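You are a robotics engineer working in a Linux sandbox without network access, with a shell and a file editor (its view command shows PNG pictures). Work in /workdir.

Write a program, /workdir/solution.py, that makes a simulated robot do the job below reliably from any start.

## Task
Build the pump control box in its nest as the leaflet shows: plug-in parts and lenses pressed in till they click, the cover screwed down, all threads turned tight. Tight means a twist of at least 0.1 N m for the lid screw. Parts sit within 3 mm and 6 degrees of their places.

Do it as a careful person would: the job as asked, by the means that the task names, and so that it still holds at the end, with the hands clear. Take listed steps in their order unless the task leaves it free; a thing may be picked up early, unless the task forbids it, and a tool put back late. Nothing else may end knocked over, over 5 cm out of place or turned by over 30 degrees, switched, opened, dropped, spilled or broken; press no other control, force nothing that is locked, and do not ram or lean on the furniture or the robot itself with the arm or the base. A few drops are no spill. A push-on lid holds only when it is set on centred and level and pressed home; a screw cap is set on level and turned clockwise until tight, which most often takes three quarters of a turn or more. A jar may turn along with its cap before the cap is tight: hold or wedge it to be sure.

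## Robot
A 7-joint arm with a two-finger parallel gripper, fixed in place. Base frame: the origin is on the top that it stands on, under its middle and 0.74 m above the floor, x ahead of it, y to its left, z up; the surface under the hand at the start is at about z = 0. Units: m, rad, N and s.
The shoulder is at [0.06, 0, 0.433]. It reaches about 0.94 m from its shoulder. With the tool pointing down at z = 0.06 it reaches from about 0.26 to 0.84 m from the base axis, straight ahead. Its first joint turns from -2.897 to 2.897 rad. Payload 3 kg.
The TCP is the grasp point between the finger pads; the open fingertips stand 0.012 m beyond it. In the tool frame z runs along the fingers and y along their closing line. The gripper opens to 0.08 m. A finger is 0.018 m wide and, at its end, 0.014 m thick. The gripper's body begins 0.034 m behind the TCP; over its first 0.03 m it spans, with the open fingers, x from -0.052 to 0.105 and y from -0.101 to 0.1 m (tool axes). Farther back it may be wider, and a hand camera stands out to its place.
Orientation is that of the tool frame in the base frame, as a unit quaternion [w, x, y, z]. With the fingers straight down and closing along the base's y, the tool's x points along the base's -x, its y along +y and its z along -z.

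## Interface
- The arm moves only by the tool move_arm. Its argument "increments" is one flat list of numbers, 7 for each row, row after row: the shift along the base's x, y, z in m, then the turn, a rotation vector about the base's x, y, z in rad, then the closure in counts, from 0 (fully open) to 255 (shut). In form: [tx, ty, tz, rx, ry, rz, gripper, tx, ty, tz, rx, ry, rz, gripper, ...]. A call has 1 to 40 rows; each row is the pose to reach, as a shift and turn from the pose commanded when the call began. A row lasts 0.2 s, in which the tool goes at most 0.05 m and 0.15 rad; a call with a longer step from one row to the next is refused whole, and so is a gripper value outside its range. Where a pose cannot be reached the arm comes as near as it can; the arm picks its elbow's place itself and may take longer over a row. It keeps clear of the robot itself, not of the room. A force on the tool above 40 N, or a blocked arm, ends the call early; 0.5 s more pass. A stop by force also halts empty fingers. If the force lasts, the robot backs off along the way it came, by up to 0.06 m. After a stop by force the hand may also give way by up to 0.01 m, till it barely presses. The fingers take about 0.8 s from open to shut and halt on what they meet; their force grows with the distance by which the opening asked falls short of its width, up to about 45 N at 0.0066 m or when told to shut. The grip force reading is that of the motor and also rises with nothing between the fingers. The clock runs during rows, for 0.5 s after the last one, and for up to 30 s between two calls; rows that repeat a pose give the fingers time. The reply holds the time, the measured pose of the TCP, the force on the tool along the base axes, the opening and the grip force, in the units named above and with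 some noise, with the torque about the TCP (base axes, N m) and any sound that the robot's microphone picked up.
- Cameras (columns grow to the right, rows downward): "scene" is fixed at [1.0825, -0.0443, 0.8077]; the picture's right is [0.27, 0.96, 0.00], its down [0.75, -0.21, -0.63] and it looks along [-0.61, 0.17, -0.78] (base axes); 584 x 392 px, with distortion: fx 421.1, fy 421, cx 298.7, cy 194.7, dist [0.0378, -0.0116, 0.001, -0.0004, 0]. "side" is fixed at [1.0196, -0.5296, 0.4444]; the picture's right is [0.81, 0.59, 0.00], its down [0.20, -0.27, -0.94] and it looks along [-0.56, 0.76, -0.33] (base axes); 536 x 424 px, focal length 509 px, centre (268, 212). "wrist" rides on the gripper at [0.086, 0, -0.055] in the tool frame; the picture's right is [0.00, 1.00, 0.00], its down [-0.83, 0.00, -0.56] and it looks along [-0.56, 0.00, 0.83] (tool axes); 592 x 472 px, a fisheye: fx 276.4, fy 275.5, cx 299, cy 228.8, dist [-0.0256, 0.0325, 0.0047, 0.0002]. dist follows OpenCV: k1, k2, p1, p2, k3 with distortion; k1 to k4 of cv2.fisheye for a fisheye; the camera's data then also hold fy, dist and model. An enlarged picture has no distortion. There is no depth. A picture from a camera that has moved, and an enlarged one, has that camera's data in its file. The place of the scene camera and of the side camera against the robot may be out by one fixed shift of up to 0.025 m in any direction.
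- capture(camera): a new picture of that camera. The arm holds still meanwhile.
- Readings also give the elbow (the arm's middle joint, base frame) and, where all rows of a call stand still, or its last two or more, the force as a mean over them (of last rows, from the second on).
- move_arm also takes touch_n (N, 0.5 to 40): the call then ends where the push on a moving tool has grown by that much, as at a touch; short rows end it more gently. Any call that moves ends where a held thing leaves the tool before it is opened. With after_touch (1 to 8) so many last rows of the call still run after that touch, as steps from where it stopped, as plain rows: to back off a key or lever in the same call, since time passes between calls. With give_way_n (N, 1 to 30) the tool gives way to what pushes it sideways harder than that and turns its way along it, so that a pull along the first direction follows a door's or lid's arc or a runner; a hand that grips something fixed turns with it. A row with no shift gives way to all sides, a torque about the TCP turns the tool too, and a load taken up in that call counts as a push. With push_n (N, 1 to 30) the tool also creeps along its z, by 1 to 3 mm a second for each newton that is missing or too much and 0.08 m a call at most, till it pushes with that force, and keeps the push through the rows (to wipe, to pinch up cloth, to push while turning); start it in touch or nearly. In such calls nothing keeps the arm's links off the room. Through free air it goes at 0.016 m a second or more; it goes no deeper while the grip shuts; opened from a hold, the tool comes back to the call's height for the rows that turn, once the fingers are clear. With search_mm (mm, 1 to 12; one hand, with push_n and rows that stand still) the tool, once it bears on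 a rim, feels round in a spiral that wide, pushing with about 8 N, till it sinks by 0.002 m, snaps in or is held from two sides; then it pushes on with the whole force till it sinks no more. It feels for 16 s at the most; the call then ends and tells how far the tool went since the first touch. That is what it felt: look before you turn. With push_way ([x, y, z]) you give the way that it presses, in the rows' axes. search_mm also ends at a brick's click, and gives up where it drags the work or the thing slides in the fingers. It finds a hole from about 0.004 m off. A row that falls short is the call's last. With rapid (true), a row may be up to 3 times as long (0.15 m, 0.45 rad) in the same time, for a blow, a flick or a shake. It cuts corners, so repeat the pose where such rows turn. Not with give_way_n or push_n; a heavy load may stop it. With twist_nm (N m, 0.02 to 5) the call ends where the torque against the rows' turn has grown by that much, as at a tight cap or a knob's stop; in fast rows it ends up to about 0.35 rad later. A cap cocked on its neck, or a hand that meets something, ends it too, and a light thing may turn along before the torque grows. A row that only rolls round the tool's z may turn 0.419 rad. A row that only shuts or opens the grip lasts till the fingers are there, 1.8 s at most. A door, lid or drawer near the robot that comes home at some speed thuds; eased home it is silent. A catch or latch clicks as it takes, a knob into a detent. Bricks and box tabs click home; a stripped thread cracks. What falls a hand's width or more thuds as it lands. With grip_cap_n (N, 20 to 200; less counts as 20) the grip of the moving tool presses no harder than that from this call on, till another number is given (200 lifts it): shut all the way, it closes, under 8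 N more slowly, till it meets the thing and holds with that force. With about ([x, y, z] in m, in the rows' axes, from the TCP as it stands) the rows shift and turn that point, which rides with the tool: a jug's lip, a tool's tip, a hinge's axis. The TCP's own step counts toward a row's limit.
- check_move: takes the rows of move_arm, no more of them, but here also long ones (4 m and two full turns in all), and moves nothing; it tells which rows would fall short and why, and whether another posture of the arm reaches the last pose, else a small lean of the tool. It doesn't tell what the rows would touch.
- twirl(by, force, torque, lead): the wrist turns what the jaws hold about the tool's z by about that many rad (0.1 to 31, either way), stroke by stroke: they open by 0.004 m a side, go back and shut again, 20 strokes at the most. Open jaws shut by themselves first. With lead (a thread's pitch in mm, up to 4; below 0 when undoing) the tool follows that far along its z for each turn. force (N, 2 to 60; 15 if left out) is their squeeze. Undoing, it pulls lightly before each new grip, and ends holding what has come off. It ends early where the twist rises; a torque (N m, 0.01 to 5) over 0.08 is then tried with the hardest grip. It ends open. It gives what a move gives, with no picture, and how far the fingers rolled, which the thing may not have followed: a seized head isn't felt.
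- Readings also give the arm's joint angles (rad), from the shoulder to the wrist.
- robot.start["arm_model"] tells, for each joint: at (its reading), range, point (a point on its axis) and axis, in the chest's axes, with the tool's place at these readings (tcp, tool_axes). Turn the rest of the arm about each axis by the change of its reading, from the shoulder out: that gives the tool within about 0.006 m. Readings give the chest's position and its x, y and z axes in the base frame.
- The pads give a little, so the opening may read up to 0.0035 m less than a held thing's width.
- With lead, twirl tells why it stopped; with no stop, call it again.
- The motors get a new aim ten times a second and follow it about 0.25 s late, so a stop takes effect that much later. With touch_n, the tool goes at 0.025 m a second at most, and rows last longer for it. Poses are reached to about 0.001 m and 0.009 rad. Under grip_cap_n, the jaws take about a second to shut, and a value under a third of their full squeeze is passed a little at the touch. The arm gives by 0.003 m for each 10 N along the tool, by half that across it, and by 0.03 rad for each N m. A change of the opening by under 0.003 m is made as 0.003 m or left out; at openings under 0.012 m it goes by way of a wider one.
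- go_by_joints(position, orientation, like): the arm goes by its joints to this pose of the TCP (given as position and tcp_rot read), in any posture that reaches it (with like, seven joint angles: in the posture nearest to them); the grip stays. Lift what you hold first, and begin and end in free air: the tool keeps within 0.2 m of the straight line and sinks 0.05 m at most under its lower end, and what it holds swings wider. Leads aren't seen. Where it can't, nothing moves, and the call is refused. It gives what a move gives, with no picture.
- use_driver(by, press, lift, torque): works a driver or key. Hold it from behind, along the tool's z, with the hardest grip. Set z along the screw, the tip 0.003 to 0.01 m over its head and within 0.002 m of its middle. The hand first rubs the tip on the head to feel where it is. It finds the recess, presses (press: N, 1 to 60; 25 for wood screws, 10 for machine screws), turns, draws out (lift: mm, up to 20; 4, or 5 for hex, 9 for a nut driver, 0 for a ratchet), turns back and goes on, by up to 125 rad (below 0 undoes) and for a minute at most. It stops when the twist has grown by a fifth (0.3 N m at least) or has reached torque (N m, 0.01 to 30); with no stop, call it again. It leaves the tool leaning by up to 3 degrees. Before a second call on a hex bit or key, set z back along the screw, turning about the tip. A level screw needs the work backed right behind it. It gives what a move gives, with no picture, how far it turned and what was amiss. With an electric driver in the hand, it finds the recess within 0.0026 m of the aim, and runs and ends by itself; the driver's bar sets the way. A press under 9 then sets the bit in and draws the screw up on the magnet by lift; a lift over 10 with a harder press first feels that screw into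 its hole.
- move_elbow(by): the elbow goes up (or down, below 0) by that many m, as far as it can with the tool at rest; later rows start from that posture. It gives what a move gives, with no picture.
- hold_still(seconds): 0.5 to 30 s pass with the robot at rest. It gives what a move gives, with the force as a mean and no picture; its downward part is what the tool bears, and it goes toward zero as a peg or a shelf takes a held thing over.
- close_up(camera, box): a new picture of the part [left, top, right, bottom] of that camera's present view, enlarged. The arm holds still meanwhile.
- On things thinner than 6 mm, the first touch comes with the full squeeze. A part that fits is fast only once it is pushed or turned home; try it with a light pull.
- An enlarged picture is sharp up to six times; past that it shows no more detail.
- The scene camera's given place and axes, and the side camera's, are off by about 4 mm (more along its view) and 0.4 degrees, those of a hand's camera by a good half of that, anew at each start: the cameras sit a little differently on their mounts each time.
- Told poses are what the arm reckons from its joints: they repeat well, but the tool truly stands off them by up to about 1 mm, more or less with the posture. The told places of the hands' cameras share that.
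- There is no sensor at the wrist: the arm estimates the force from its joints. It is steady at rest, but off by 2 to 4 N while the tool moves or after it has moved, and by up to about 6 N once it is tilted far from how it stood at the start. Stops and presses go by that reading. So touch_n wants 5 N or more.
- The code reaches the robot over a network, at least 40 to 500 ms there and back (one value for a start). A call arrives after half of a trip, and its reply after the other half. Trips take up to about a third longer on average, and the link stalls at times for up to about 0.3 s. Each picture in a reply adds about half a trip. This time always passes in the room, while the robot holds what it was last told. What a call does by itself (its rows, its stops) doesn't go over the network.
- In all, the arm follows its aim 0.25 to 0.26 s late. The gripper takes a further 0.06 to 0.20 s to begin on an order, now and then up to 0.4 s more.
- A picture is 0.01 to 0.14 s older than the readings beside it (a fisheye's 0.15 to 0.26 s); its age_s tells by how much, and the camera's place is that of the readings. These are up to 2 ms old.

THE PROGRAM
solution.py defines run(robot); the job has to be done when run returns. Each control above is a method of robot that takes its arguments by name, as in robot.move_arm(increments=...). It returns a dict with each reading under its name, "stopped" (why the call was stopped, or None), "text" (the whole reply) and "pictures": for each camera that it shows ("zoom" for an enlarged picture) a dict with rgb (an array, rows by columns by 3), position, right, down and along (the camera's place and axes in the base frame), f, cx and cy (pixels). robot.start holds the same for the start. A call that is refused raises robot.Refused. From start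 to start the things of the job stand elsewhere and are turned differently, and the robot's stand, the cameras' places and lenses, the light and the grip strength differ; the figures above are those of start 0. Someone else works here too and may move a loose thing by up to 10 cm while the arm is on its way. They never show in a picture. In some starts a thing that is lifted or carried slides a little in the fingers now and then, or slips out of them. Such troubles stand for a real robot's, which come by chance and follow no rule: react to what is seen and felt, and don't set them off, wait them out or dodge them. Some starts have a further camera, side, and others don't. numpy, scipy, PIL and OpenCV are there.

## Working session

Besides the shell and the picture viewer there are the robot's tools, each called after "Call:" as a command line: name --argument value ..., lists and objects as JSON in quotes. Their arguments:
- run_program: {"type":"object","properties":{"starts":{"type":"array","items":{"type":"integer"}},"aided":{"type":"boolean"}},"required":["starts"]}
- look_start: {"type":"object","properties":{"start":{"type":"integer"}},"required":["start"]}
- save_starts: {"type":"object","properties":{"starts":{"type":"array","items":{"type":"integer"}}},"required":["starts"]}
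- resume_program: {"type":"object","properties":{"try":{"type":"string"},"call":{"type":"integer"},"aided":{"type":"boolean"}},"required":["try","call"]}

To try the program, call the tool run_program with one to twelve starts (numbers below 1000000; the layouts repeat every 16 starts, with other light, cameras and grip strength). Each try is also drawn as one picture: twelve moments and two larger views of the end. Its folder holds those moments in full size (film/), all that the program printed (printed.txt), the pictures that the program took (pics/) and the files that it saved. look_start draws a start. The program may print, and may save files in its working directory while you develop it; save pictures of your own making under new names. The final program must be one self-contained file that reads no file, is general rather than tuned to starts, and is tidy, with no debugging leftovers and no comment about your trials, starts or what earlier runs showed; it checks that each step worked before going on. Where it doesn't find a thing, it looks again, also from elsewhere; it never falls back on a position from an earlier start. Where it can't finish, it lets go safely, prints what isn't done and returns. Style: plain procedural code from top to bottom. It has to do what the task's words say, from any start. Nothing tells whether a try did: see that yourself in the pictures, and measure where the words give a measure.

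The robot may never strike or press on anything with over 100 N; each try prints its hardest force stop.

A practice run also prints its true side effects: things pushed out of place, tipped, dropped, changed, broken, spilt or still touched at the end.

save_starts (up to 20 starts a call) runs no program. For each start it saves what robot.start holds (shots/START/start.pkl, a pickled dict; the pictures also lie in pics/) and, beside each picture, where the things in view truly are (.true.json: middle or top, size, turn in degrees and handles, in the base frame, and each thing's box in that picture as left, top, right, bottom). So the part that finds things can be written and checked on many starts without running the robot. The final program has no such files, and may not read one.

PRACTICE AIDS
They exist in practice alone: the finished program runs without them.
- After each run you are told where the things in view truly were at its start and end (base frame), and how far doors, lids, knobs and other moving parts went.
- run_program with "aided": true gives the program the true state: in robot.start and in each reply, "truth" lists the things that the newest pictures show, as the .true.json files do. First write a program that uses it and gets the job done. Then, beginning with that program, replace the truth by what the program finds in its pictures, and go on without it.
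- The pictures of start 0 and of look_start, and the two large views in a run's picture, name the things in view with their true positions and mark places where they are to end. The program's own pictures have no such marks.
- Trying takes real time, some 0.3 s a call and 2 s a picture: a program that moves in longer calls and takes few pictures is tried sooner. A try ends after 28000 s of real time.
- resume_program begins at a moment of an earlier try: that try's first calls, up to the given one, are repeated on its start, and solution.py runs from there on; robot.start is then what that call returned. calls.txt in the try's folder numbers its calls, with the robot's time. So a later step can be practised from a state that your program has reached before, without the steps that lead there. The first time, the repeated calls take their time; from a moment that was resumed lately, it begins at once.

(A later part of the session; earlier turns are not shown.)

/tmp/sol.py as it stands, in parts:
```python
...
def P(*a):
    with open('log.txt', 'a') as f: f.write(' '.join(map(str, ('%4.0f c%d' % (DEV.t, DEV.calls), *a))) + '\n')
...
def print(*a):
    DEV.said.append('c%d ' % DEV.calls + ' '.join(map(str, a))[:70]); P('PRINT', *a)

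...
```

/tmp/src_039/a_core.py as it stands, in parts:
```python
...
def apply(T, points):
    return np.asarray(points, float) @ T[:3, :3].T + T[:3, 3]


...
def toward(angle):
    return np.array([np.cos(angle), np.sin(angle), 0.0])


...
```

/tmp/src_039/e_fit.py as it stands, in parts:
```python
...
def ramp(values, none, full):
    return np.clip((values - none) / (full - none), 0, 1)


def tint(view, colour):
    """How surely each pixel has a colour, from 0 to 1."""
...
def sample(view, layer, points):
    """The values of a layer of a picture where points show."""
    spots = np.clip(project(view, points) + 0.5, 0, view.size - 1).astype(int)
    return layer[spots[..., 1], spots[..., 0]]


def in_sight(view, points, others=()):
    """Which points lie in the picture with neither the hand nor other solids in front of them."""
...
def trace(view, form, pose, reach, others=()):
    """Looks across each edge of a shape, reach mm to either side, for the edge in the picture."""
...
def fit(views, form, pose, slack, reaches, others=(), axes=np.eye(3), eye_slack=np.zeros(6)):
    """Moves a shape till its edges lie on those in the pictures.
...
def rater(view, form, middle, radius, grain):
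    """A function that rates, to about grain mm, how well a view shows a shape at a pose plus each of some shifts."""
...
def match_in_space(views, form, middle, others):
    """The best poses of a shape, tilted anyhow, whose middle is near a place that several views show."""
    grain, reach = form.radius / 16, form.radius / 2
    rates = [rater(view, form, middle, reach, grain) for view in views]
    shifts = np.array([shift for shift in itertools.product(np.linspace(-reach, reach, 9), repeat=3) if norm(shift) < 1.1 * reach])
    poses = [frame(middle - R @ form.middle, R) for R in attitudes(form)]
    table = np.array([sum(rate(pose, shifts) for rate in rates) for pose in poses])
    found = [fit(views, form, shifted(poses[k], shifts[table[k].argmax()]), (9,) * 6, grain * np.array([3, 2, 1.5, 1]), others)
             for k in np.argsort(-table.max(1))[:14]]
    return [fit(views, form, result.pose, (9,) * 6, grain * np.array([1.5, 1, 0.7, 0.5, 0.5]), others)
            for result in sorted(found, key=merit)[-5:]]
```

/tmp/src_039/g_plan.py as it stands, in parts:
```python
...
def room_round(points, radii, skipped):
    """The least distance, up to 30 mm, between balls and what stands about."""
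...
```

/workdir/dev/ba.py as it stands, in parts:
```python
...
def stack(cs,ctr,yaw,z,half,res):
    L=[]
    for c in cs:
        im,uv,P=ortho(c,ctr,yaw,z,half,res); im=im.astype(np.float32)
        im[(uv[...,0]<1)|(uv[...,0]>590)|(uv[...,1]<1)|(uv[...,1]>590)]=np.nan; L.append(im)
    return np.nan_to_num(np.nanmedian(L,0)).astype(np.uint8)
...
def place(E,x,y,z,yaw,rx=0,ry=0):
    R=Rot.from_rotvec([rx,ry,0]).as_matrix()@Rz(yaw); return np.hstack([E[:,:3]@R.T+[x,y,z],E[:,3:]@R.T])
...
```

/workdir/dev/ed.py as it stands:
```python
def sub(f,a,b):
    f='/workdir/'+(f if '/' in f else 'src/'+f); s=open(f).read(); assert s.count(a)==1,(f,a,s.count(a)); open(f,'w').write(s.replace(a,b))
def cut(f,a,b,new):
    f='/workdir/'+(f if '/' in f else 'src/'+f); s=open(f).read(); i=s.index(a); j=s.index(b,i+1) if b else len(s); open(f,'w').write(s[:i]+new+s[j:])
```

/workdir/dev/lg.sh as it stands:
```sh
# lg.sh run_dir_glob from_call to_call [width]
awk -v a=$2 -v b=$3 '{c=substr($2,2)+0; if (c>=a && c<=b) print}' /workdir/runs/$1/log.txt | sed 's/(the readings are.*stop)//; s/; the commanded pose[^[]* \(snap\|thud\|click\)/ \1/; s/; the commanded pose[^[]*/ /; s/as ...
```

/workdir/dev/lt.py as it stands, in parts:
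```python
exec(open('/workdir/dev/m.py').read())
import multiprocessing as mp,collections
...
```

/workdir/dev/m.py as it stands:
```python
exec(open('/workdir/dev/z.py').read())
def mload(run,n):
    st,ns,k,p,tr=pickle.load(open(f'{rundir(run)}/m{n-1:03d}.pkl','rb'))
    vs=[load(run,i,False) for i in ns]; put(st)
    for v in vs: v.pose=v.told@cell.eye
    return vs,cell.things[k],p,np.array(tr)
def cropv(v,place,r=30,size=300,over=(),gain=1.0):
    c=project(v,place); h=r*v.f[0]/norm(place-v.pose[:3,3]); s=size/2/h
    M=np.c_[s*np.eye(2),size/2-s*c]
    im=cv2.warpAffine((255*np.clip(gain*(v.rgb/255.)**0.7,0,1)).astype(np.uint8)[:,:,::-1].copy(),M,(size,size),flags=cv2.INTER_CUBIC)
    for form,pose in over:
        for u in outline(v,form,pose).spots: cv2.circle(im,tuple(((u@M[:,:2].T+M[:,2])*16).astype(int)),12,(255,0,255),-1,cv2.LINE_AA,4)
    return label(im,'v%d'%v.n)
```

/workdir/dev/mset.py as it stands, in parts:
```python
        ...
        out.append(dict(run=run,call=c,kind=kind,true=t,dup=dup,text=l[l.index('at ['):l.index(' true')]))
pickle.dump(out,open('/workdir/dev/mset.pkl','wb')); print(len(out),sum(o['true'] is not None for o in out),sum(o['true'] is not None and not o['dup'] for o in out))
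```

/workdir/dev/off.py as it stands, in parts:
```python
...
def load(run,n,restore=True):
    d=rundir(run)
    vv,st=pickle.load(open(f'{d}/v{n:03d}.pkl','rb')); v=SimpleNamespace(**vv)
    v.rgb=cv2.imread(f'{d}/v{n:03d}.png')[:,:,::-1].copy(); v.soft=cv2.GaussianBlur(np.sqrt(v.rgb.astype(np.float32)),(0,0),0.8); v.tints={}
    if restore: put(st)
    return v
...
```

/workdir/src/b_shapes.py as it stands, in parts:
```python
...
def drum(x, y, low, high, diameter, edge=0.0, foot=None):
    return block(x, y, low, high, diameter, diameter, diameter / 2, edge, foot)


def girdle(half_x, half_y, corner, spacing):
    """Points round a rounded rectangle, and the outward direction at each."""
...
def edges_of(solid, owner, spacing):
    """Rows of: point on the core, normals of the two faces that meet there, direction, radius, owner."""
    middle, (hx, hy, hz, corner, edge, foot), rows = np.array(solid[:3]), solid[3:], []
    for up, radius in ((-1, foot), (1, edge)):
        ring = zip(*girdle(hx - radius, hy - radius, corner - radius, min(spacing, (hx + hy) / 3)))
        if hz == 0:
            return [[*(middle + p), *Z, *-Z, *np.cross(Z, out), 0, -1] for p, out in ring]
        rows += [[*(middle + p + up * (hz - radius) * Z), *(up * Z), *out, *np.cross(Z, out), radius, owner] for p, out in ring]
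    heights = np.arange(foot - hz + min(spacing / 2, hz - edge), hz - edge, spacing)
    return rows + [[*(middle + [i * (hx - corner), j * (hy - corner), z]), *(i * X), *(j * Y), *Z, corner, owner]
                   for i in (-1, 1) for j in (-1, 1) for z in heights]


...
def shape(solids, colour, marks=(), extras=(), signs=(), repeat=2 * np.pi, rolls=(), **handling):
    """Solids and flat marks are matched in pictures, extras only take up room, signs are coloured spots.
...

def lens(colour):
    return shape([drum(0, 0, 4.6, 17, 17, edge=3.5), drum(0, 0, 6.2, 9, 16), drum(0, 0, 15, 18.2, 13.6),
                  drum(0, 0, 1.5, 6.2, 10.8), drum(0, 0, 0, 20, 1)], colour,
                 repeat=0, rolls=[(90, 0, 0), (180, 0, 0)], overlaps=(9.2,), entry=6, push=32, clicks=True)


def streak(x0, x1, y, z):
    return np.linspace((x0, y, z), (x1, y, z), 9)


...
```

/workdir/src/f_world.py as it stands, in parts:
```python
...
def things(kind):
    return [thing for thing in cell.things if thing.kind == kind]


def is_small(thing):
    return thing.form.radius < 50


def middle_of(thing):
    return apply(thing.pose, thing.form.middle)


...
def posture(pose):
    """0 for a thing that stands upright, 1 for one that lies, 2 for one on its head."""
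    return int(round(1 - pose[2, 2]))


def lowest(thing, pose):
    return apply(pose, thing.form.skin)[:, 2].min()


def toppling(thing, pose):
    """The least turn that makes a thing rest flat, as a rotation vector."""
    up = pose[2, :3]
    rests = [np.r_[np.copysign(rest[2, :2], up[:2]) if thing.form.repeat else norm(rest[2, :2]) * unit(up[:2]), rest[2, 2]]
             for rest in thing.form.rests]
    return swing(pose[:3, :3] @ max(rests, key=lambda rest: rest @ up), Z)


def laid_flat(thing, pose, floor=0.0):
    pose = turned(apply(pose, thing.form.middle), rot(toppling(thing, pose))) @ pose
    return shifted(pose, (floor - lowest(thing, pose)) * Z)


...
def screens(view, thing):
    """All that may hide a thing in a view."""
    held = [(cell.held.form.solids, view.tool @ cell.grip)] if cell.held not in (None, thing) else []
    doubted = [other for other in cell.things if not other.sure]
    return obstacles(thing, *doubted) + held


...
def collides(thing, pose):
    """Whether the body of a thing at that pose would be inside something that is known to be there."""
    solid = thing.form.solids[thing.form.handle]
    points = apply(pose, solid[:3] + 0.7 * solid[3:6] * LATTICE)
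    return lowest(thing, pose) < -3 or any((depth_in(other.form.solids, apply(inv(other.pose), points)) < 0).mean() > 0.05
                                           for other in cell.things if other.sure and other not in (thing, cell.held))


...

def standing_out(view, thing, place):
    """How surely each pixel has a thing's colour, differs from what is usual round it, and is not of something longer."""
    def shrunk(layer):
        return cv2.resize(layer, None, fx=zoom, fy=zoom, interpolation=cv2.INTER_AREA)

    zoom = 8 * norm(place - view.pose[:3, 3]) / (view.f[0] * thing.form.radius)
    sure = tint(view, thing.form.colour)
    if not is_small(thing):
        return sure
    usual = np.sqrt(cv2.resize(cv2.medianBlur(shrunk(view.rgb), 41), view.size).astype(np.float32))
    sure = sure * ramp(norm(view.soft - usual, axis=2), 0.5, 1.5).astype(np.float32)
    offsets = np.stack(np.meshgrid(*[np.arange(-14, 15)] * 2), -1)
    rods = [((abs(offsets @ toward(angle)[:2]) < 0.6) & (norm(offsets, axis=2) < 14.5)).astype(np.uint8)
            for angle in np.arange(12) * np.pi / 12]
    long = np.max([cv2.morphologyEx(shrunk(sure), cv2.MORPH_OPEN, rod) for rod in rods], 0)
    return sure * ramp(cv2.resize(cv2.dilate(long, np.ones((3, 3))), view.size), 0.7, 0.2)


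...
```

View /workdir/pics/m.png

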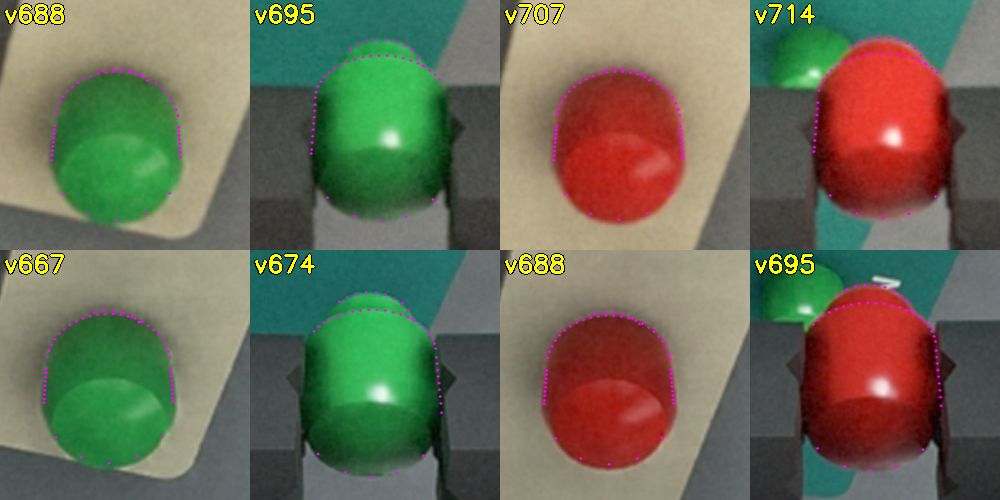

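```bash
cd /workdir; python3 - <<'E'
exec(open('/workdir/dev/ed.py').read())
cut('b_shapes.py','def lens(colour):','def streak(','''def lens(colour):
    return shape([drum(0, 0, 6, 20, 16.4, edge=6.2, foot=0), drum(0, 0, 0, 6, 11.1, foot=1.3)], colour,
                 repeat=0, rolls=[(90, 0, 0), (180, 0, 0)], overlaps=(12.2,), entry=6, push=32, clicks=True)


''')
sub('b_shapes.py',"        ring = zip(*girdle(hx - radius, hy - radius, corner - radius, min(spacing, (hx + hy) / 3)))\n",
"        step = min(spacing, (hx + hy) / 3) * (1 - radius / max(hx, hy))\n        ring = zip(*girdle(hx - radius, hy - radius, corner - radius, step))\n")
sub('e_fit.py','''    grain, reach = form.radius / 16, form.radius / 2
    rates = [rater(view, form, middle, reach, grain) for view in views]
    shifts = np.array([shift for shift in itertools.product(np.linspace(-reach, reach, 9), repeat=3) if norm(shift) < 1.1 * reach])
''','''    grain, reach = form.radius / 16, form.radius / 2
    fine, count = (grain, 9) if form.repeat else (0.6 * grain, 11)
    rates = [rater(view, form, middle, reach, fine) for view in views]
    shifts = np.array([shift for shift in itertools.product(np.linspace(-reach, reach, count), repeat=3) if norm(shift) < 1.1 * reach])
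''')
cut('f_world.py','def standing_out(',None,'''def standing_out(view, thing, place, alone):
    """How surely each pixel has a thing's colour and differs from what is usual round it.

    Where the thing is taken to lie alone, all that is longer than it is left out.
    """
    def shrunk(layer):
        return cv2.resize(layer, None, fx=zoom, fy=zoom, interpolation=cv2.INTER_AREA)

    zoom = 8 * norm(place - view.pose[:3, 3]) / (view.f[0] * thing.form.radius)
    sure = tint(view, thing.form.colour)
    if is_small(thing):
        usual = np.sqrt(cv2.resize(cv2.medianBlur(shrunk(view.rgb), 41), view.size).astype(np.float32))
        sure = sure * ramp(norm(view.soft - usual, axis=2), 0.5, 1.5).astype(np.float32)
    if alone:
        offsets = np.stack(np.meshgrid(*[np.arange(-14, 15)] * 2), -1)
        rods = [(abs(offsets @ toward(angle)[:2]) < 0.6) & (norm(offsets, axis=2) < 14.5) for angle in np.arange(12) * np.pi / 12]
        longer = np.max([cv2.morphologyEx(shrunk(sure), cv2.MORPH_OPEN, rod.astype(np.uint8)) for rod in rods], 0)
        sure = sure * ramp(cv2.resize(cv2.dilate(longer, np.ones((3, 3))), view.size), 0.7, 0.2)
    return sure


def is_borne(thing, points, reach):
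    """Whether any of the points is within reach of the bench, or of something else that a thing can lie on."""
    return min(points[:, 2].min(), room_round(points, np.zeros(len(points)), [thing, *things("leaflet")])) < reach


def lumps(views, thing, place, alone):
    """Where, near a place, several views agree on a lump of a thing's colour, the largest first."""
    step, radius = 3.0 if is_small(thing) else 8.0, thing.form.radius
    steps = step * np.arange(-34, 35)
    grid = np.stack(np.meshgrid(place[0] + steps, place[1] + steps, np.arange(2, 100, step), indexing="ij"), -1)
    signs = np.array([sample(view, standing_out(view, thing, place, alone), grid) for view in views])
    likely = signs.sum(0) > 1
    seen = np.array([in_sight(view, grid[likely], screens(view, thing)) for view in views])
    solid = np.zeros(likely.shape)
    solid[likely] = ((seen * signs[:, likely]).sum(0) / np.maximum(seen.sum(0), 2.5)) ** 4
    found = []
    for _ in range(6):
        mass = uniform_filter(solid, int(radius / step) + 1, mode="constant")
        near = norm(grid - grid.reshape(-1, 3)[mass.argmax()], axis=-1) < radius
        if step ** 3 * solid[near].sum() > 0.05 * thing.form.size.prod():
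            found.append(solid[near] @ grid[near] / solid[near].sum())
        solid[near] = 0
    return [lump for lump in found if is_borne(thing, lump[None], radius)][:3]


def make_out(views, thing, place):
    """Finds from several views how a fallen thing lies near a place, be it flat or perched on something."""
    def is_likely(result):
        borne = result.support > 0.75 or is_borne(thing, apply(result.pose, form.skin), 4)
        return borne and result.support > 0.55 and result.shown > 0.35 and not collides(thing, result.pose)

    form, others = thing.form, screens(views[0], thing)
    seeds = [lumps(views, thing, place, alone) for alone in (False, True)] + [[place + 30 * Z] * (not is_small(thing))]
    seeds = [middle_of(thing)] * thing.sure + [seed for rank in range(3) for some in seeds for seed in some[rank:rank + 1]]
    found = list(filter(is_likely, [fit(views, form, thing.pose, (4,) * 6, (3, 2, 1, 0.6, 0.6), others)]))
    for number, seed in enumerate(seeds):
        if all(norm(seed - tried) > 0.3 * form.radius for tried in seeds[:number]):
            found += filter(is_likely, match_in_space(views, form, seed, others))
        if any(result.support > 0.72 and result.shown > 0.6 for result in found):
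            break
    thing.sure = bool(found)
    if found:
        best = max(found, key=merit)
        floor, tilt = lowest(thing, best.pose), norm(toppling(thing, best.pose))
        flat = fit(views, form, laid_flat(thing, best.pose, floor * (floor > 3)), (4, 4, floor > 3, 0, 0, 4), (2, 1, 0.6, 0.6), others)
        is_flat = tilt * form.radius < 3 or flat.support > best.support - 0.05
        thing.pose, thing.doubt = flat.pose if is_flat else best.pose, 100
''')
E
cat > dev/mt.py <<'E'
# full make_out on the recorded cases: python3 dev/mt.py [kinds|all] [step] [offset]
exec(open('/workdir/dev/m.py').read())
import multiprocessing as mp,collections
cv2.setNumThreads(1)
S=pickle.load(open('/workdir/dev/mset.pkl','rb'))
a=sys.argv[1]
if ':' in a: S=[c for c in S if f"{c['run'][-2:]}:{c['call']}" in a.split(',')]
else:
    S=[c for c in S if not c['dup'] and (a=='all' or c['kind'] in a.split(','))]
    if len(sys.argv)>2: S=S[int(sys.argv[3]) if len(sys.argv)>3 else 0::int(sys.argv[2])]
def one(c):
    vs,t,p,_=mload(c['run'],c['call']); t0=time.process_time(); make_out(vs,t,p); s='NONE'
    if t.sure:
        r=fit(vs,t.form,t.pose,(0.01,)*6,(0.6,),screens(vs[0],t)); e=99 if c['true'] is None else norm(middle_of(t)-c['true'])
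        s='%s P%d tilt %.0f %.2f/%.2f err %.1f'%(middle_of(t).round(),posture(t.pose),np.degrees(norm(toppling(t,t.pose))),r.support,r.shown,e)
    bad=(t.sure and e>2.5) or (not t.sure and c['true'] is not None)
    print('BAD' if bad else 'ok ',c['run'][-2:],c['call'],c['kind'],s,'%.0fs'%(time.process_time()-t0),'| was',c['text'][c['text'].index(']')+1:],c['true'] if bad else '',flush=True)
with mp.Pool(2) as P: list(P.imap_unordered(one,S))
E
export OMP_NUM_THREADS=1 OPENBLAS_NUM_THREADS=1; nohup python3 dev/mt.py all > /tmp/mt1.txt 2>&1 &
sh dev/lg.sh 039_start58 0 5000 150 | grep -n "reach its\|no clear" | head -5; grep -n "meet the robot" runs/039_start58/trace.txt | head -3 | cut -c1-400; grep -c "meet the robot" runs/039_start*/trace.txt runs/038_start*/trace.txt
```

```text
32:c107 PRINT grommet: the arm does not reach its pose
33:c111 PRINT grommet: the arm does not reach its pose
34:c115 PRINT grommet: the arm does not reach its pose
35:c119 PRINT grommet: the arm does not reach its pose
36:c123 PRINT grommet: the arm does not reach its pose
104:c104 196.5 build_in/recover [230.7 128.9  99.2] roll 1.94 lean [10.3 16.9] gap 4.0 F [ 1.5 -0.4  1.5] q [-0.41, 0.46, 0.44, 3.0, -0.87, 0.01, -1.7] out of reach, approached as far as the arm can: row 2 (row 2: the arm would meet the robot's body; short by 0.005 m and 0.0 rad)
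105:c105 197.4 travel/move [232.7 129.2 100.1] roll 1.95 lean [10.3 17.1] gap 4.0 F [ 0.2 -0.7  0.8] q [-0.44, 0.46, 0.47, 3.0, -0.87, 0.03, -1.72] out of reach, approached as far as the arm can: row 1 (row 1: the arm would meet the robot's body; short by 0.026 m and 0.105 rad)
107:c107 199.3 travel/move [232.6 129.2 100.1] roll 1.95 lean [10.3 17.1] gap 4.0 F [ 0.2 -0.7  0.9] q [-0.44, 0.46, 0.47, 3.0, -0.87, 0.03, -1.72] out of reach, approached as far as the arm can: row 1 (row 1: the arm would meet the robot's body; short by 0.019 m and 0.122 rad)
runs/039_start48/trace.txt:0
runs/039_start49/trace.txt:0
runs/039_start50/trace.txt:0
runs/039_start51/trace.txt:0
runs/039_start52/trace.txt:0
runs/039_start53/trace.txt:0
runs/039_start54/trace.txt:1
runs/039_start55/trace.txt:0
runs/039_start56/trace.txt:0
runs/039_start57/trace.txt:0
runs/039_start58/trace.txt:139
runs/039_start59/trace.txt:0
runs/038_start34/trace.txt:0
runs/038_start35/trace.txt:0
runs/038_start36/trace.txt:0
runs/038_start38/trace.txt:0
runs/038_start39/trace.txt:0
runs/038_start40/trace.txt:0
runs/038_start41/trace.txt:0
runs/038_start42/trace.txt:0
runs/038_start43/trace.txt:0
runs/038_start44/trace.txt:0
runs/038_start46/trace.txt:0
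runs/038_start47/trace.txt:0
```

```bash
cd /workdir; sh dev/lg.sh 039_start58 56 112 170; sed -n 88,110p runs/039_start58/trace.txt | cut -c1-260; sh dev/lg.sh 039_start54 355 400 170;  sed -n 366,384p runs/039_start54/trace.txt | cut -c1-260
```

```text
c57 fit calibrate base v7 0.82/0.93 [ 0.1 -0. 0. 0. 0. -0.1]
c57 fit calibrate base v7 0.60/0.93 [-0.1 0. 0. 0. 0. -0.1]
c57 calibrate 7 base [448.8 265.2 0.1 -0.1] eye [-1.1 0.8 3.5] [-0.22, -0.04, 0.07] mounts [ 85.2 0.6 -55.1 86.4 -0.1 -55.2 85.2 -0.6 -55.4] 
c57 JOB A
c57 ==== grommet real 181
c57 grip grommet at [335.7 102.9 0. 12.3] yaw 12 pitch 0 side 0 w 11 d 12 open 23 P0>0 
c60 grip grommet at [336.9 102.8 0. 12. ] yaw 12 pitch 0 side 0 w 11 d 12 open 23 P0>0 
c64 take gap 10.5 
c65 DROP grommet seat [403. 191. 78.]
c71 check_grip v70 kept 0.31 slid 0.31 [0. 0. 0.] [0. 0. 0.]
c71 fit line_up base v70 0.77/0.38 [ 0.6 -0.2 0. 0. 0. -0. ]
c75 press 6 [403.8 191.1 43.9] F [ 0.4 -2.4 5.8] 
c79 see_in_seat v78 0.79 [ 0.1 0.2 0.1 -0.1 0. 0.1] 
c85 press 6 [403.3 190.5 44. ] F [ 0.4 -2.7 4.1] 
c86 bear 14 1 [403.3 190.5 43.9] F [ 0.6 -3.7 12.3]
c90 tips -0.2 
c90 ==== grommet real 215
c90 grip grommet at [206.3 143.1 0. 148.9] yaw 149 pitch -20 side 0 w 11 d 12 open 19 P0>0 
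c95 grip grommet at [206.6 143.3 0. 148.6] yaw 149 pitch -20 side 0 w 11 d 12 open 19 P0>0 
c99 take gap 10.5 
c99 DROP grommet lift [222. 133. 61.]
c102 PRINT grommet: dropped
c107 PRINT grommet: the arm does not reach its pose
c111 PRINT grommet: the arm does not reach its pose
c88 169.2 bear/bear [403.3 190.5  44. ] roll -0.50 lean [0.5 0. ] gap 0.0 F [ 1.  -1.9  0.5] q [0.51, 0.63, 0.04, 2.59, 0.26, -0.08, 0.29] 
c89 170.3 bear/bear [403.3 190.5  44. ] roll -0.50 lean [0.5 0. ] gap 0.0 F [ 0.2 -2.2  3.4] q [0.51, 0.63, 0.04, 2.59, 0.26, -0.08, 0.29] 
c90 171.8 press_with_fingertips/move [403.4 190.5  82.9] roll -0.50 lean [0.5 0. ] gap 0.0 F [ 0.3 -1.  -0.7] q [0.55, 0.49, 0.01, 2.65, 0.26, 0.0, 0.3] 
c91 177.1 travel/move [226.8 130.4  68.6] roll 1.94 lean [10.2 17. ] gap 18.9 F [ 0.7 -0.7 -1. ] q [-0.07, 0.6, 0.11, 2.91, -1.09, -0.14, -1.49] 
c92 178.2 travel/move [226.9 130.4  68.6] roll 1.93 lean [10.2 17. ] gap 18.9 F [ 0.8 -0.7 -1. ] q [-0.07, 0.6, 0.11, 2.91, -1.09, -0.14, -1.49] 
c93 179.5 travel/raise_elbow [227.  130.4  68.6] roll 1.93 lean [10.3 17.1] gap 18.9 F [ 0.3 -0.8  0.5] q [-0.08, 0.58, 0.15, 2.94, -0.9, -0.14, -1.66] out of reach, approached as far as the arm can: row 1
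c94 180.7 enlarge/steady [227.  130.5  68.6] roll 1.93 lean [10.3 17.1] gap 18.9 F [ 0.2 -0.7  0.6] q [-0.08, 0.58, 0.15, 2.94, -0.9, -0.14, -1.66] 
c95 180.7 view_for/enlarge [227.  130.5  68.6] roll 1.93 lean [10.3 17.1] gap 18.9 F [ 0.2 -0.7  0.6] q [] 
c96 182.4 take/move [227.4 130.6  68.6] roll 1.93 lean [10.2 17. ] gap 18.9 F [ 0.4 -1.1  1. ] q [-0.08, 0.58, 0.15, 2.94, -0.9, -0.14, -1.66] 
c97 187.1 take/move [211.5 140.9  16.8] roll 1.85 lean [10.3 17.1] gap 18.9 F [ 0.5 -1.8  2.2] q [0.22, 0.82, 0.01, 2.86, -0.69, -0.37, -1.75] 
c98 188.6 take/set_fingers [211.6 140.9  16.8] roll 1.85 lean [10.2 17. ] gap 10.5 F [ 0.5 -1.7  2.3] q [0.22, 0.82, 0.01, 2.86, -0.69, -0.37, -1.75] 
c99 190.4 take/move [227.1 130.6  68.8] roll 1.93 lean [10.3 17.1] gap 10.5 F [0.3 0.4 1.3] q [-0.08, 0.58, 0.17, 2.95, -0.84, -0.14, -1.7] 
c100 191.5 build_in/set_in [227.8 130.3  88.7] roll 1.93 lean [10.3 16.9] gap 22.7 F [ 0.1 -1.9  0.9] q [-0.26, 0.5, 0.31, 2.99, -0.87, -0.05, -1.69] 
c101 192.7 set_in/steady [227.8 130.3  88.5] roll 1.93 lean [10.4 16.9] gap 22.7 F [ 0.1 -1.8  1. ] q [-0.26, 0.5, 0.31, 2.99, -0.87, -0.05, -1.69] 
c102 194.3 set_in/set_fingers [227.8 130.3  88.4] roll 1.93 lean [10.3 16.9] gap 0.0 F [ 0.1 -1.8  1. ] q [-0.26, 0.5, 0.31, 2.99, -0.87, -0.05, -1.69] 
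c103 195.4 recover/set_fingers [227.8 130.3  88.4] roll 1.93 lean [10.3 16.9] gap 4.0 F [ 0.1 -1.9  1. ] q [-0.26, 0.5, 0.31, 2.99, -0.87, -0.05, -1.69] 
c104 196.5 build_in/recover [230.7 128.9  99.2] roll 1.94 lean [10.3 16.9] gap 4.0 F [ 1.5 -0.4  1.5] q [-0.41, 0.46, 0.44, 3.0, -0.87, 0.01, -1.7] out of reach, approached as far as the arm can: row 2 (row 2: the arm would meet the robot's body; short by 0.00
c105 197.4 travel/move [232.7 129.2 100.1] roll 1.95 lean [10.3 17.1] gap 4.0 F [ 0.2 -0.7  0.8] q [-0.44, 0.46, 0.47, 3.0, -0.87, 0.03, -1.72] out of reach, approached as far as the arm can: row 1 (row 1: the arm would meet the robot's body; short by 0.026 m 
c106 198.4 travel/raise_elbow [232.6 129.2 100.1] roll 1.95 lean [10.3 17.1] gap 4.0 F [ 0.1 -0.7  0.8] q [-0.44, 0.46, 0.47, 3.0, -0.87, 0.03, -1.72] out of reach, approached as far as the arm can: row 1
c107 199.3 travel/move [232.6 129.2 100.1] roll 1.95 lean [10.3 17.1] gap 4.0 F [ 0.2 -0.7  0.9] q [-0.44, 0.46, 0.47, 3.0, -0.87, 0.03, -1.72] out of reach, approached as far as the arm can: row 1 (row 1: the arm would meet the robot's body; short by 0.019 m 
c108 200.2 build_in/recover [232.6 129.1 100.1] roll 1.95 lean [10.3 17.1] gap 4.0 F [ 0.1 -0.7  0.9] q [-0.44, 0.46, 0.47, 3.0, -0.87, 0.03, -1.72] out of reach, approached as far as the arm can: row 1 (row 1: the arm would meet the robot's body; short by 0.0
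c109 201.1 travel/move [232.6 129.1 100.1] roll 1.95 lean [10.3 17.1] gap 4.0 F [ 0.2 -0.7  0.9] q [-0.44, 0.46, 0.47, 3.0, -0.87, 0.03, -1.72] out of reach, approached as far as the arm can: row 1 (row 1: the arm would meet the robot's body; short by 0.028 m 
c110 202.1 travel/raise_elbow [232.6 129.2 100.1] roll 1.95 lean [10.3 17.1] gap 4.0 F [ 0.1 -0.7  0.9] q [-0.44, 0.46, 0.47, 3.0, -0.87, 0.03, -1.72] out of reach, approached as far as the arm can: row 1
c357 PRINT relay: the arm does not reach its pose
c360 PRINT relay: the arm does not reach its pose
c363 PRINT relay: the arm does not reach its pose
c366 PRINT relay: the arm does not reach its pose
c369 PRINT relay: the arm does not reach its pose
c372 PRINT relay: the arm does not reach its pose
c375 PRINT relay: the arm does not reach its pose
c378 PRINT relay: the arm does not reach its pose
c381 PRINT relay: the arm does not reach its pose
c384 PRINT relay: the arm does not reach its pose
c387 PRINT relay: the arm does not reach its pose
c390 PRINT relay: the arm does not reach its pose
c390 PRINT GAVE UP relay the relay cannot be built in
c393 ==== capacitor real 1183
c393 grip capacitor at [629.8 125.8 0. 23. ] yaw -172 pitch 0 side 0 w 28 d 14 open 40 P0>0 
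c397 grip capacitor at [629.3 125.6 0. 20.3] yaw -175 pitch 0 side 0 w 28 d 14 open 40 P0>0 
c366 785.4 travel/move [490.  146.   93.6] roll 2.90 lean [-0.4 -6.2] gap 29.1 F [ 0.9  0.7 -0.4] q [-2.32, -0.58, 2.84, 2.44, 1.02, 0.11, -3.66] out of reach, approached as far as the arm can: row 1 (row 1: joint 3, 7 at its end (1 is at the shoulder); short 
c367 786.5 travel/move [489.9 144.1  93.8] roll 2.91 lean [-0.4 -6.3] gap 29.1 F [0.6 0.8 0.1] q [-2.34, -0.58, 2.86, 2.44, 1.0, 0.1, -3.66] out of reach, approached as far as the arm can: row 1 (row 1: joint 3, 7 at its end (1 is at the shoulder); short by 0.
c368 787.5 travel/raise_elbow [489.9 144.2  93.6] roll 2.91 lean [-0.4 -6.2] gap 29.1 F [0.7 0.9 0.1] q [-2.34, -0.58, 2.86, 2.44, 1.0, 0.1, -3.66] out of reach, approached as far as the arm can: row 1
c369 788.5 travel/move [491.1 143.7  93.3] roll 2.93 lean [-0.7 -5.9] gap 29.1 F [ 0.3  1.  -0.1] q [-2.33, -0.58, 2.84, 2.44, 0.98, 0.12, -3.65] out of reach, approached as far as the arm can: row 1 (row 1: joint 3, 7 at its end (1 is at the shoulder); short 
c370 789.6 travel/move [490.4 142.3  93.2] roll 2.94 lean [-0.7 -5.9] gap 29.1 F [ 0.6  0.8 -0.3] q [-2.34, -0.58, 2.86, 2.44, 0.98, 0.11, -3.66] out of reach, approached as far as the arm can: row 1 (row 1: joint 3, 7 at its end (1 is at the shoulder); short 
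c371 790.7 travel/raise_elbow [490.5 142.3  93.2] roll 2.94 lean [-0.7 -5.9] gap 29.1 F [0.7 0.8 0. ] q [-2.34, -0.58, 2.86, 2.44, 0.98, 0.11, -3.66] out of reach, approached as far as the arm can: row 1
c372 791.6 travel/move [490.5 141.4  92.8] roll 2.95 lean [-1.3 -6.1] gap 29.1 F [ 0.4  1.1 -0.1] q [-2.32, -0.58, 2.84, 2.44, 0.96, 0.11, -3.65] out of reach, approached as far as the arm can: row 1 (row 1: joint 3, 7 at its end (1 is at the shoulder); short 
c373 792.7 travel/move [490.6 140.4  92.4] roll 2.96 lean [-1.3 -6.1] gap 29.1 F [ 0.6  1.1 -0.2] q [-2.34, -0.58, 2.85, 2.44, 0.96, 0.1, -3.66] out of reach, approached as far as the arm can: row 1 (row 1: joint 3, 7 at its end (1 is at the shoulder); short b
c374 793.8 travel/raise_elbow [490.6 140.3  92.2] roll 2.96 lean [-1.3 -6.1] gap 29.1 F [ 0.5  0.8 -0.1] q [-2.34, -0.58, 2.85, 2.44, 0.96, 0.1, -3.66] out of reach, approached as far as the arm can: row 1
c375 794.8 travel/move [490.4 139.4  92.2] roll 2.96 lean [-1.3 -6.1] gap 29.1 F [0.2 1.5 0.5] q [-2.34, -0.58, 2.86, 2.44, 0.96, 0.1, -3.66] out of reach, approached as far as the arm can: row 1 (row 1: joint 3, 7 at its end (1 is at the shoulder); short by 0
c376 795.8 travel/move [491.  139.4  91.8] roll 2.97 lean [-1.5 -5.7] gap 29.1 F [0.7 0.5 0.1] q [-2.33, -0.59, 2.84, 2.44, 0.94, 0.11, -3.65] out of reach, approached as far as the arm can: row 1 (row 1: joint 3, 7 at its end (1 is at the shoulder); short by 
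c377 796.9 travel/raise_elbow [490.9 139.3  91.7] roll 2.97 lean [-1.7 -5.6] gap 29.1 F [0.9 0.5 0.1] q [-2.33, -0.59, 2.84, 2.44, 0.94, 0.11, -3.65] out of reach, approached as far as the arm can: row 1
c378 797.9 travel/move [491.  137.5  91.5] roll 2.98 lean [-1.9 -6. ] gap 29.1 F [ 0.8  0.9 -0.5] q [-2.34, -0.59, 2.84, 2.44, 0.94, 0.1, -3.66] out of reach, approached as far as the arm can: row 1 (row 1: joint 3, 7 at its end (1 is at the shoulder); short b
c379 798.9 travel/move [491.1 137.7  91.5] roll 2.99 lean [-1.7 -6. ] gap 29.1 F [ 0.3  0.4 -0.3] q [-2.35, -0.58, 2.85, 2.44, 0.93, 0.09, -3.66] out of reach, approached as far as the arm can: row 1 (row 1: joint 3, 7 at its end (1 is at the shoulder); short 
c380 800.0 travel/raise_elbow [491.1 137.6  91.5] roll 2.99 lean [-1.7 -6. ] gap 29.1 F [ 0.4  0.6 -0.2] q [-2.35, -0.58, 2.85, 2.44, 0.93, 0.09, -3.66] out of reach, approached as far as the arm can: row 1
c381 801.0 travel/move [491.4 136.4  91.5] roll 2.99 lean [-1.7 -6. ] gap 29.1 F [-0.1  1.2 -0.5] q [-2.35, -0.58, 2.86, 2.45, 0.92, 0.09, -3.66] out of reach, approached as far as the arm can: row 1 (row 1: joint 3, 7 at its end (1 is at the shoulder); short 
c382 802.0 travel/move [491.  135.8  90.6] roll 3.00 lean [-2.1 -5.7] gap 29.1 F [ 0.5  1.5 -0.4] q [-2.34, -0.59, 2.84, 2.45, 0.91, 0.1, -3.66] out of reach, approached as far as the arm can: row 1 (row 1: joint 3, 7 at its end (1 is at the shoulder); short b
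c383 803.1 travel/raise_elbow [491.  135.9  90.6] roll 3.00 lean [-2.1 -5.7] gap 29.1 F [ 0.6  1.3 -0.7] q [-2.34, -0.59, 2.84, 2.45, 0.91, 0.1, -3.66] out of reach, approached as far as the arm can: row 1
c384 804.1 travel/move [491.  135.9  90.6] roll 3.00 lean [-2.1 -5.7] gap 29.1 F [ 0.5  1.6 -0.8] q [-2.34, -0.59, 2.84, 2.45, 0.91, 0.1, -3.66] out of reach, approached as far as the arm can: row 1 (row 1: joint 3, 7 at its end (1 is at the shoulder); short b
```

```bash
cd /workdir; sed -n 300,358p runs/039_start54/trace.txt | grep -v "steady\|enlarge" | sed 's/gap.*F \[[^]]*\]//; s/out of reach, approached as far as the arm can/OOR/' | cut -c1-230; python3 - <<'E'
import re,glob,numpy as np
for d in sorted(glob.glob('/workdir/runs/03[89]_start*')):
    n=0;m5=0;oor=0;tot=0
    for l in open(d+'/trace.txt'):
        m=re.search(r' q \[(.+?)\]',l)
        if m:
            q=np.array(m[1].split(','),float); tot+=1; n+=abs(q[2])>1.3; m5+=abs(q[4])>2; oor+=('out of reach' in l and 'raise_elbow' not in l)
    print(d[-11:],tot,n,m5,oor,end=' | ')
E
```

```text
c300 638.8 bear/bear [450.4 269.5  60.2] roll -0.60 lean [ 0.1 -0.1]  q [-1.8, -0.8, 2.58, 2.26, 1.19, 0.42, -0.24] 
c301 640.2 bear/bear [450.4 269.5  60.2] roll -0.60 lean [ 0.1 -0.1]  q [-1.76, -0.82, 2.54, 2.26, 1.23, 0.45, -0.26] 
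c302 641.5 bear/bear [450.3 269.4  60.2] roll -0.60 lean [ 0.1 -0.2]  q [-1.76, -0.82, 2.54, 2.26, 1.23, 0.45, -0.26] 
c303 642.7 bear/bear [450.3 269.4  60.2] roll -0.60 lean [ 0.  -0.1]  q [-1.76, -0.82, 2.54, 2.26, 1.23, 0.46, -0.25] 
c304 644.3 press_with_fingertips/move [450.2 269.3  98.7] roll -0.60 lean [ 0.  -0.2]  q [-1.68, -0.73, 2.44, 2.32, 1.14, 0.49, -0.19] 
c305 648.3 travel/move [622.  225.1  88.5] roll -0.33 lean [ 0.2 -0.2]  q [-2.03, -0.99, 2.41, 1.86, 1.02, 0.72, -0.29] 
c306 649.8 travel/raise_elbow [622.9 224.6  88.9] roll -0.33 lean [ 0.  -0.1]  q [-2.35, -0.82, 2.75, 1.91, 0.59, 0.53, -0.05] OOR: row 1
c309 653.1 take/move [622.2 224.9  88.5] roll -0.33 lean [0.1 0. ]  q [-2.33, -0.83, 2.73, 1.9, 0.62, 0.54, -0.07] 
c310 657.9 take/move [622.5 224.7  33.9] roll -0.32 lean [0.1 0. ]  q [-2.16, -1.05, 2.57, 1.79, 0.98, 0.61, -0.27] 
c311 659.1 take/set_fingers [622.6 224.6  34. ] roll -0.32 lean [ 0. -0.]  q [-2.16, -1.05, 2.57, 1.79, 0.98, 0.61, -0.27] 
c312 661.0 take/move [622.5 224.5  88.1] roll -0.32 lean [0.1 0. ]  q [-2.1, -0.94, 2.48, 1.87, 0.93, 0.67, -0.25] 
c313 664.1 travel/move [502.1 300.7 110.2] roll -0.59 lean [-0.2  0.1]  q [-1.8, -0.76, 2.48, 2.15, 0.94, 0.56, -0.04] 
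c314 665.6 travel/raise_elbow [502.4 301.2 110. ] roll -0.59 lean [-0.1  0.1]  q [-2.14, -0.63, 2.8, 2.2, 0.53, 0.4, 0.22] OOR: row 1
c315 666.8 build_in/set_in [471.7 333.1 109.3] roll -0.67 lean [-0.2  0.1]  q [-1.97, -0.64, 2.72, 2.2, 0.64, 0.42, 0.22] 
c317 669.4 set_in/set_fingers [471.9 333.2 109.4] roll -0.67 lean [-0.1  0.1]  q [-1.97, -0.64, 2.72, 2.2, 0.64, 0.42, 0.22] 
c318 670.6 recover/set_fingers [471.9 333.2 109.3] roll -0.67 lean [-0.1  0.1]  q [-1.97, -0.64, 2.72, 2.2, 0.64, 0.42, 0.22] 
c319 672.4 build_in/recover [472.2 333.8 149.7] roll -0.67 lean [-0.1  0.1]  q [-1.8, -0.58, 2.54, 2.23, 0.68, 0.52, 0.2] 
c320 674.1 travel/move [476.6 332.9 169.5] roll -0.79 lean [ 0. -0.]  q [-1.74, -0.56, 2.47, 2.23, 0.67, 0.56, 0.33] 
c321 675.6 travel/raise_elbow [477.  332.8 170.2] roll -0.79 lean [-0.  -0.1]  q [-2.14, -0.44, 2.84, 2.26, 0.28, 0.47, 0.59] OOR: row 1
c324 683.8 travel/move [472.6 338.  170.1] roll 0.79 lean [ 0.2 -0.1]  q [-1.78, -0.53, 2.52, 2.24, 0.61, 0.54, -1.22] 
c325 685.0 travel/raise_elbow [472.4 338.1 170. ] roll 0.79 lean [ 0.1 -0.1]  q [-1.87, -0.5, 2.6, 2.25, 0.53, 0.51, -1.16] OOR: row 1
c328 693.2 travel/move [488.5 332.5 229.6] roll 2.42 lean [0.2 0.1]  q [-1.83, -0.38, 2.5, 2.24, 0.39, 0.63, -2.69] 
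c329 694.6 travel/raise_elbow [488.6 332.1 230. ] roll 2.42 lean [0.1 0.1]  q [-2.03, -0.33, 2.7, 2.25, 0.25, 0.61, -2.6] OOR: row 1
c332 705.8 travel/move [479.5 329.7 187.5] roll -0.43 lean [ 0.4 -0.1]  q [-1.45, -0.7, 2.15, 2.21, 0.94, 0.74, -0.2] 
c333 709.0 travel/move [474.5 329.2 169.9] roll -1.59 lean [ 0.1 -0.1]  q [-1.36, -0.86, 2.06, 2.19, 1.13, 0.83, 0.87] 
c334 711.0 travel/raise_elbow [474.9 329.  170.7] roll -1.59 lean [ 0.1 -0.2]  q [-2.15, -0.44, 2.85, 2.28, 0.28, 0.46, 1.4] OOR: row 1
c337 741.9 travel/move [498.7 378.9  74.3] roll 0.88 lean [9.9 0.6]  q [-1.8, -0.9, 2.54, 1.98, 1.26, 0.6, -1.77] 
c338 742.9 travel/move [499.2 378.6  73.8] roll 0.88 lean [9.9 0.6]  q [-1.78, -0.91, 2.52, 1.97, 1.28, 0.61, -1.78] 
c339 744.3 travel/raise_elbow [498.9 378.   73.9] roll 0.88 lean [10.   0.5]  q [-2.08, -0.79, 2.84, 2.01, 0.97, 0.41, -1.65] OOR: row 1
c342 752.0 take/move [498.7 377.9  73.6] roll 0.88 lean [9.9 0.6]  q [-2.08, -0.79, 2.84, 2.01, 0.97, 0.41, -1.65] 
c343 756.8 take/move [498.3 387.7  20. ] roll 0.87 lean [9.9 0.6]  q [-1.75, -1.09, 2.5, 1.86, 1.43, 0.65, -1.83] 
c344 758.2 take/set_fingers [498.2 388.   19. ] roll 0.87 lean [9.9 0.6]  q [-1.75, -1.09, 2.5, 1.86, 1.43, 0.65, -1.83] 
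c345 760.2 take/move [498.2 378.4  73.2] roll 0.88 lean [9.9 0.6]  q [-1.69, -0.97, 2.42, 1.97, 1.37, 0.69, -1.81] 
c346 764.6 travel/move [486.7 169.4 101.9] roll 2.67 lean [ 3.4 -7.2]  q [-2.29, -0.56, 2.86, 2.41, 1.21, 0.14, -3.62] OOR: row 15 (row 15: joint 3, 7 at its end (1 is at the shoulder); short by 0.019 m and 0.122 rad)
c347 765.7 travel/raise_elbow [486.7 169.5 101.8] roll 2.67 lean [ 3.4 -7.1]  q [-2.29, -0.56, 2.86, 2.41, 1.21, 0.14, -3.62] OOR: row 1
c348 766.6 travel/move [487.2 167.  101.1] roll 2.69 lean [ 3.6 -7.1]  q [-2.3, -0.56, 2.86, 2.41, 1.22, 0.14, -3.65] OOR: row 1 (row 1: joint 3, 7 at its end (1 is at the shoulder); short by 0.019 m and 0.105 rad)
c349 767.7 travel/move [487.6 165.5 100. ] roll 2.71 lean [ 3.1 -7.1]  q [-2.29, -0.56, 2.86, 2.41, 1.2, 0.13, -3.65] OOR: row 1 (row 1: joint 3, 7 at its end (1 is at the shoulder); short by 0.017 m and 0.105 rad)
c350 768.8 travel/raise_elbow [487.6 165.5 100. ] roll 2.71 lean [ 3.1 -7.1]  q [-2.29, -0.56, 2.86, 2.41, 1.2, 0.13, -3.65] OOR: row 1
c351 769.8 travel/move [488.1 162.6 100.1] roll 2.73 lean [ 2.8 -6.7]  q [-2.29, -0.57, 2.84, 2.42, 1.18, 0.14, -3.65] OOR: row 1 (row 1: joint 3, 7 at its end (1 is at the shoulder); short by 0.017 m and 0.087 rad)
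c352 770.9 travel/move [488.5 160.6  99.2] roll 2.75 lean [ 2.2 -6.8]  q [-2.28, -0.57, 2.84, 2.42, 1.16, 0.14, -3.66] OOR: row 1 (row 1: joint 3, 7 at its end (1 is at the shoulder); short by 0.016 m and 0.087 rad)
c353 771.9 travel/raise_elbow [488.4 160.7  99.2] roll 2.75 lean [ 2.2 -6.8]  q [-2.28, -0.57, 2.84, 2.42, 1.16, 0.14, -3.66] OOR: row 1
c354 772.9 travel/move [488.2 158.8  97.9] roll 2.78 lean [ 1.9 -6.5]  q [-2.31, -0.57, 2.86, 2.42, 1.12, 0.13, -3.64] OOR: row 1 (row 1: joint 3, 7 at its end (1 is at the shoulder); short by 0.016 m and 0.087 rad)
c355 774.0 travel/move [489.2 156.8  97.5] roll 2.80 lean [ 1.5 -6.5]  q [-2.3, -0.57, 2.85, 2.42, 1.11, 0.13, -3.65] OOR: row 1 (row 1: joint 3, 7 at its end (1 is at the shoulder); short by 0.015 m and 0.087 rad)
c356 775.0 travel/raise_elbow [489.3 156.8  97.6] roll 2.80 lean [ 1.5 -6.5]  q [-2.3, -0.57, 2.85, 2.42, 1.11, 0.13, -3.65] OOR: row 1
c357 776.0 travel/move [489.1 155.   97.3] roll 2.81 lean [ 1.2 -6.5]  q [-2.3, -0.57, 2.85, 2.42, 1.1, 0.12, -3.66] OOR: row 1 (row 1: joint 3, 7 at its end (1 is at the shoulder); short by 0.015 m and 0.07 rad)
c358 777.1 travel/move [489.2 153.9  96.1] roll 2.83 lean [ 0.9 -6.3]  q [-2.32, -0.57, 2.86, 2.43, 1.06, 0.12, -3.63] OOR: row 1 (row 1: joint 3, 7 at its end (1 is at the shoulder); short by 0.022 m and 0.122 rad)
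038_start34 171 0 16 0 | 038_start35 657 0 0 0 | 038_start36 139 0 0 0 | 038_start38 379 0 0 0 | 038_start39 644 0 0 0 | 038_start40 382 0 0 0 | 038_start41 372 2 0 1 | 038_start42 621 0 0 0 | 038_start43 610 0 0 0 | 038_start44 619 0 0 0 | 038_start46 747 0 0 0 | 038_start47 621 0 0 0 | 039_start48 1104 0 0 0 | 039_start49 278 0 0 0 | 039_start50 723 0 8 0 | 039_start51 826 0 0 0 | 039_start52 2035 0 9 1 | 039_start53 393 0 0 0 | 039_start54 757 305 0 34 | 039_start55 1217 0 0 0 | 039_start56 940 0 0 0 | 039_start57 532 0 0 0 | 039_start58 267 0 0 139 | 039_start59 527 0 0 0 | 
```

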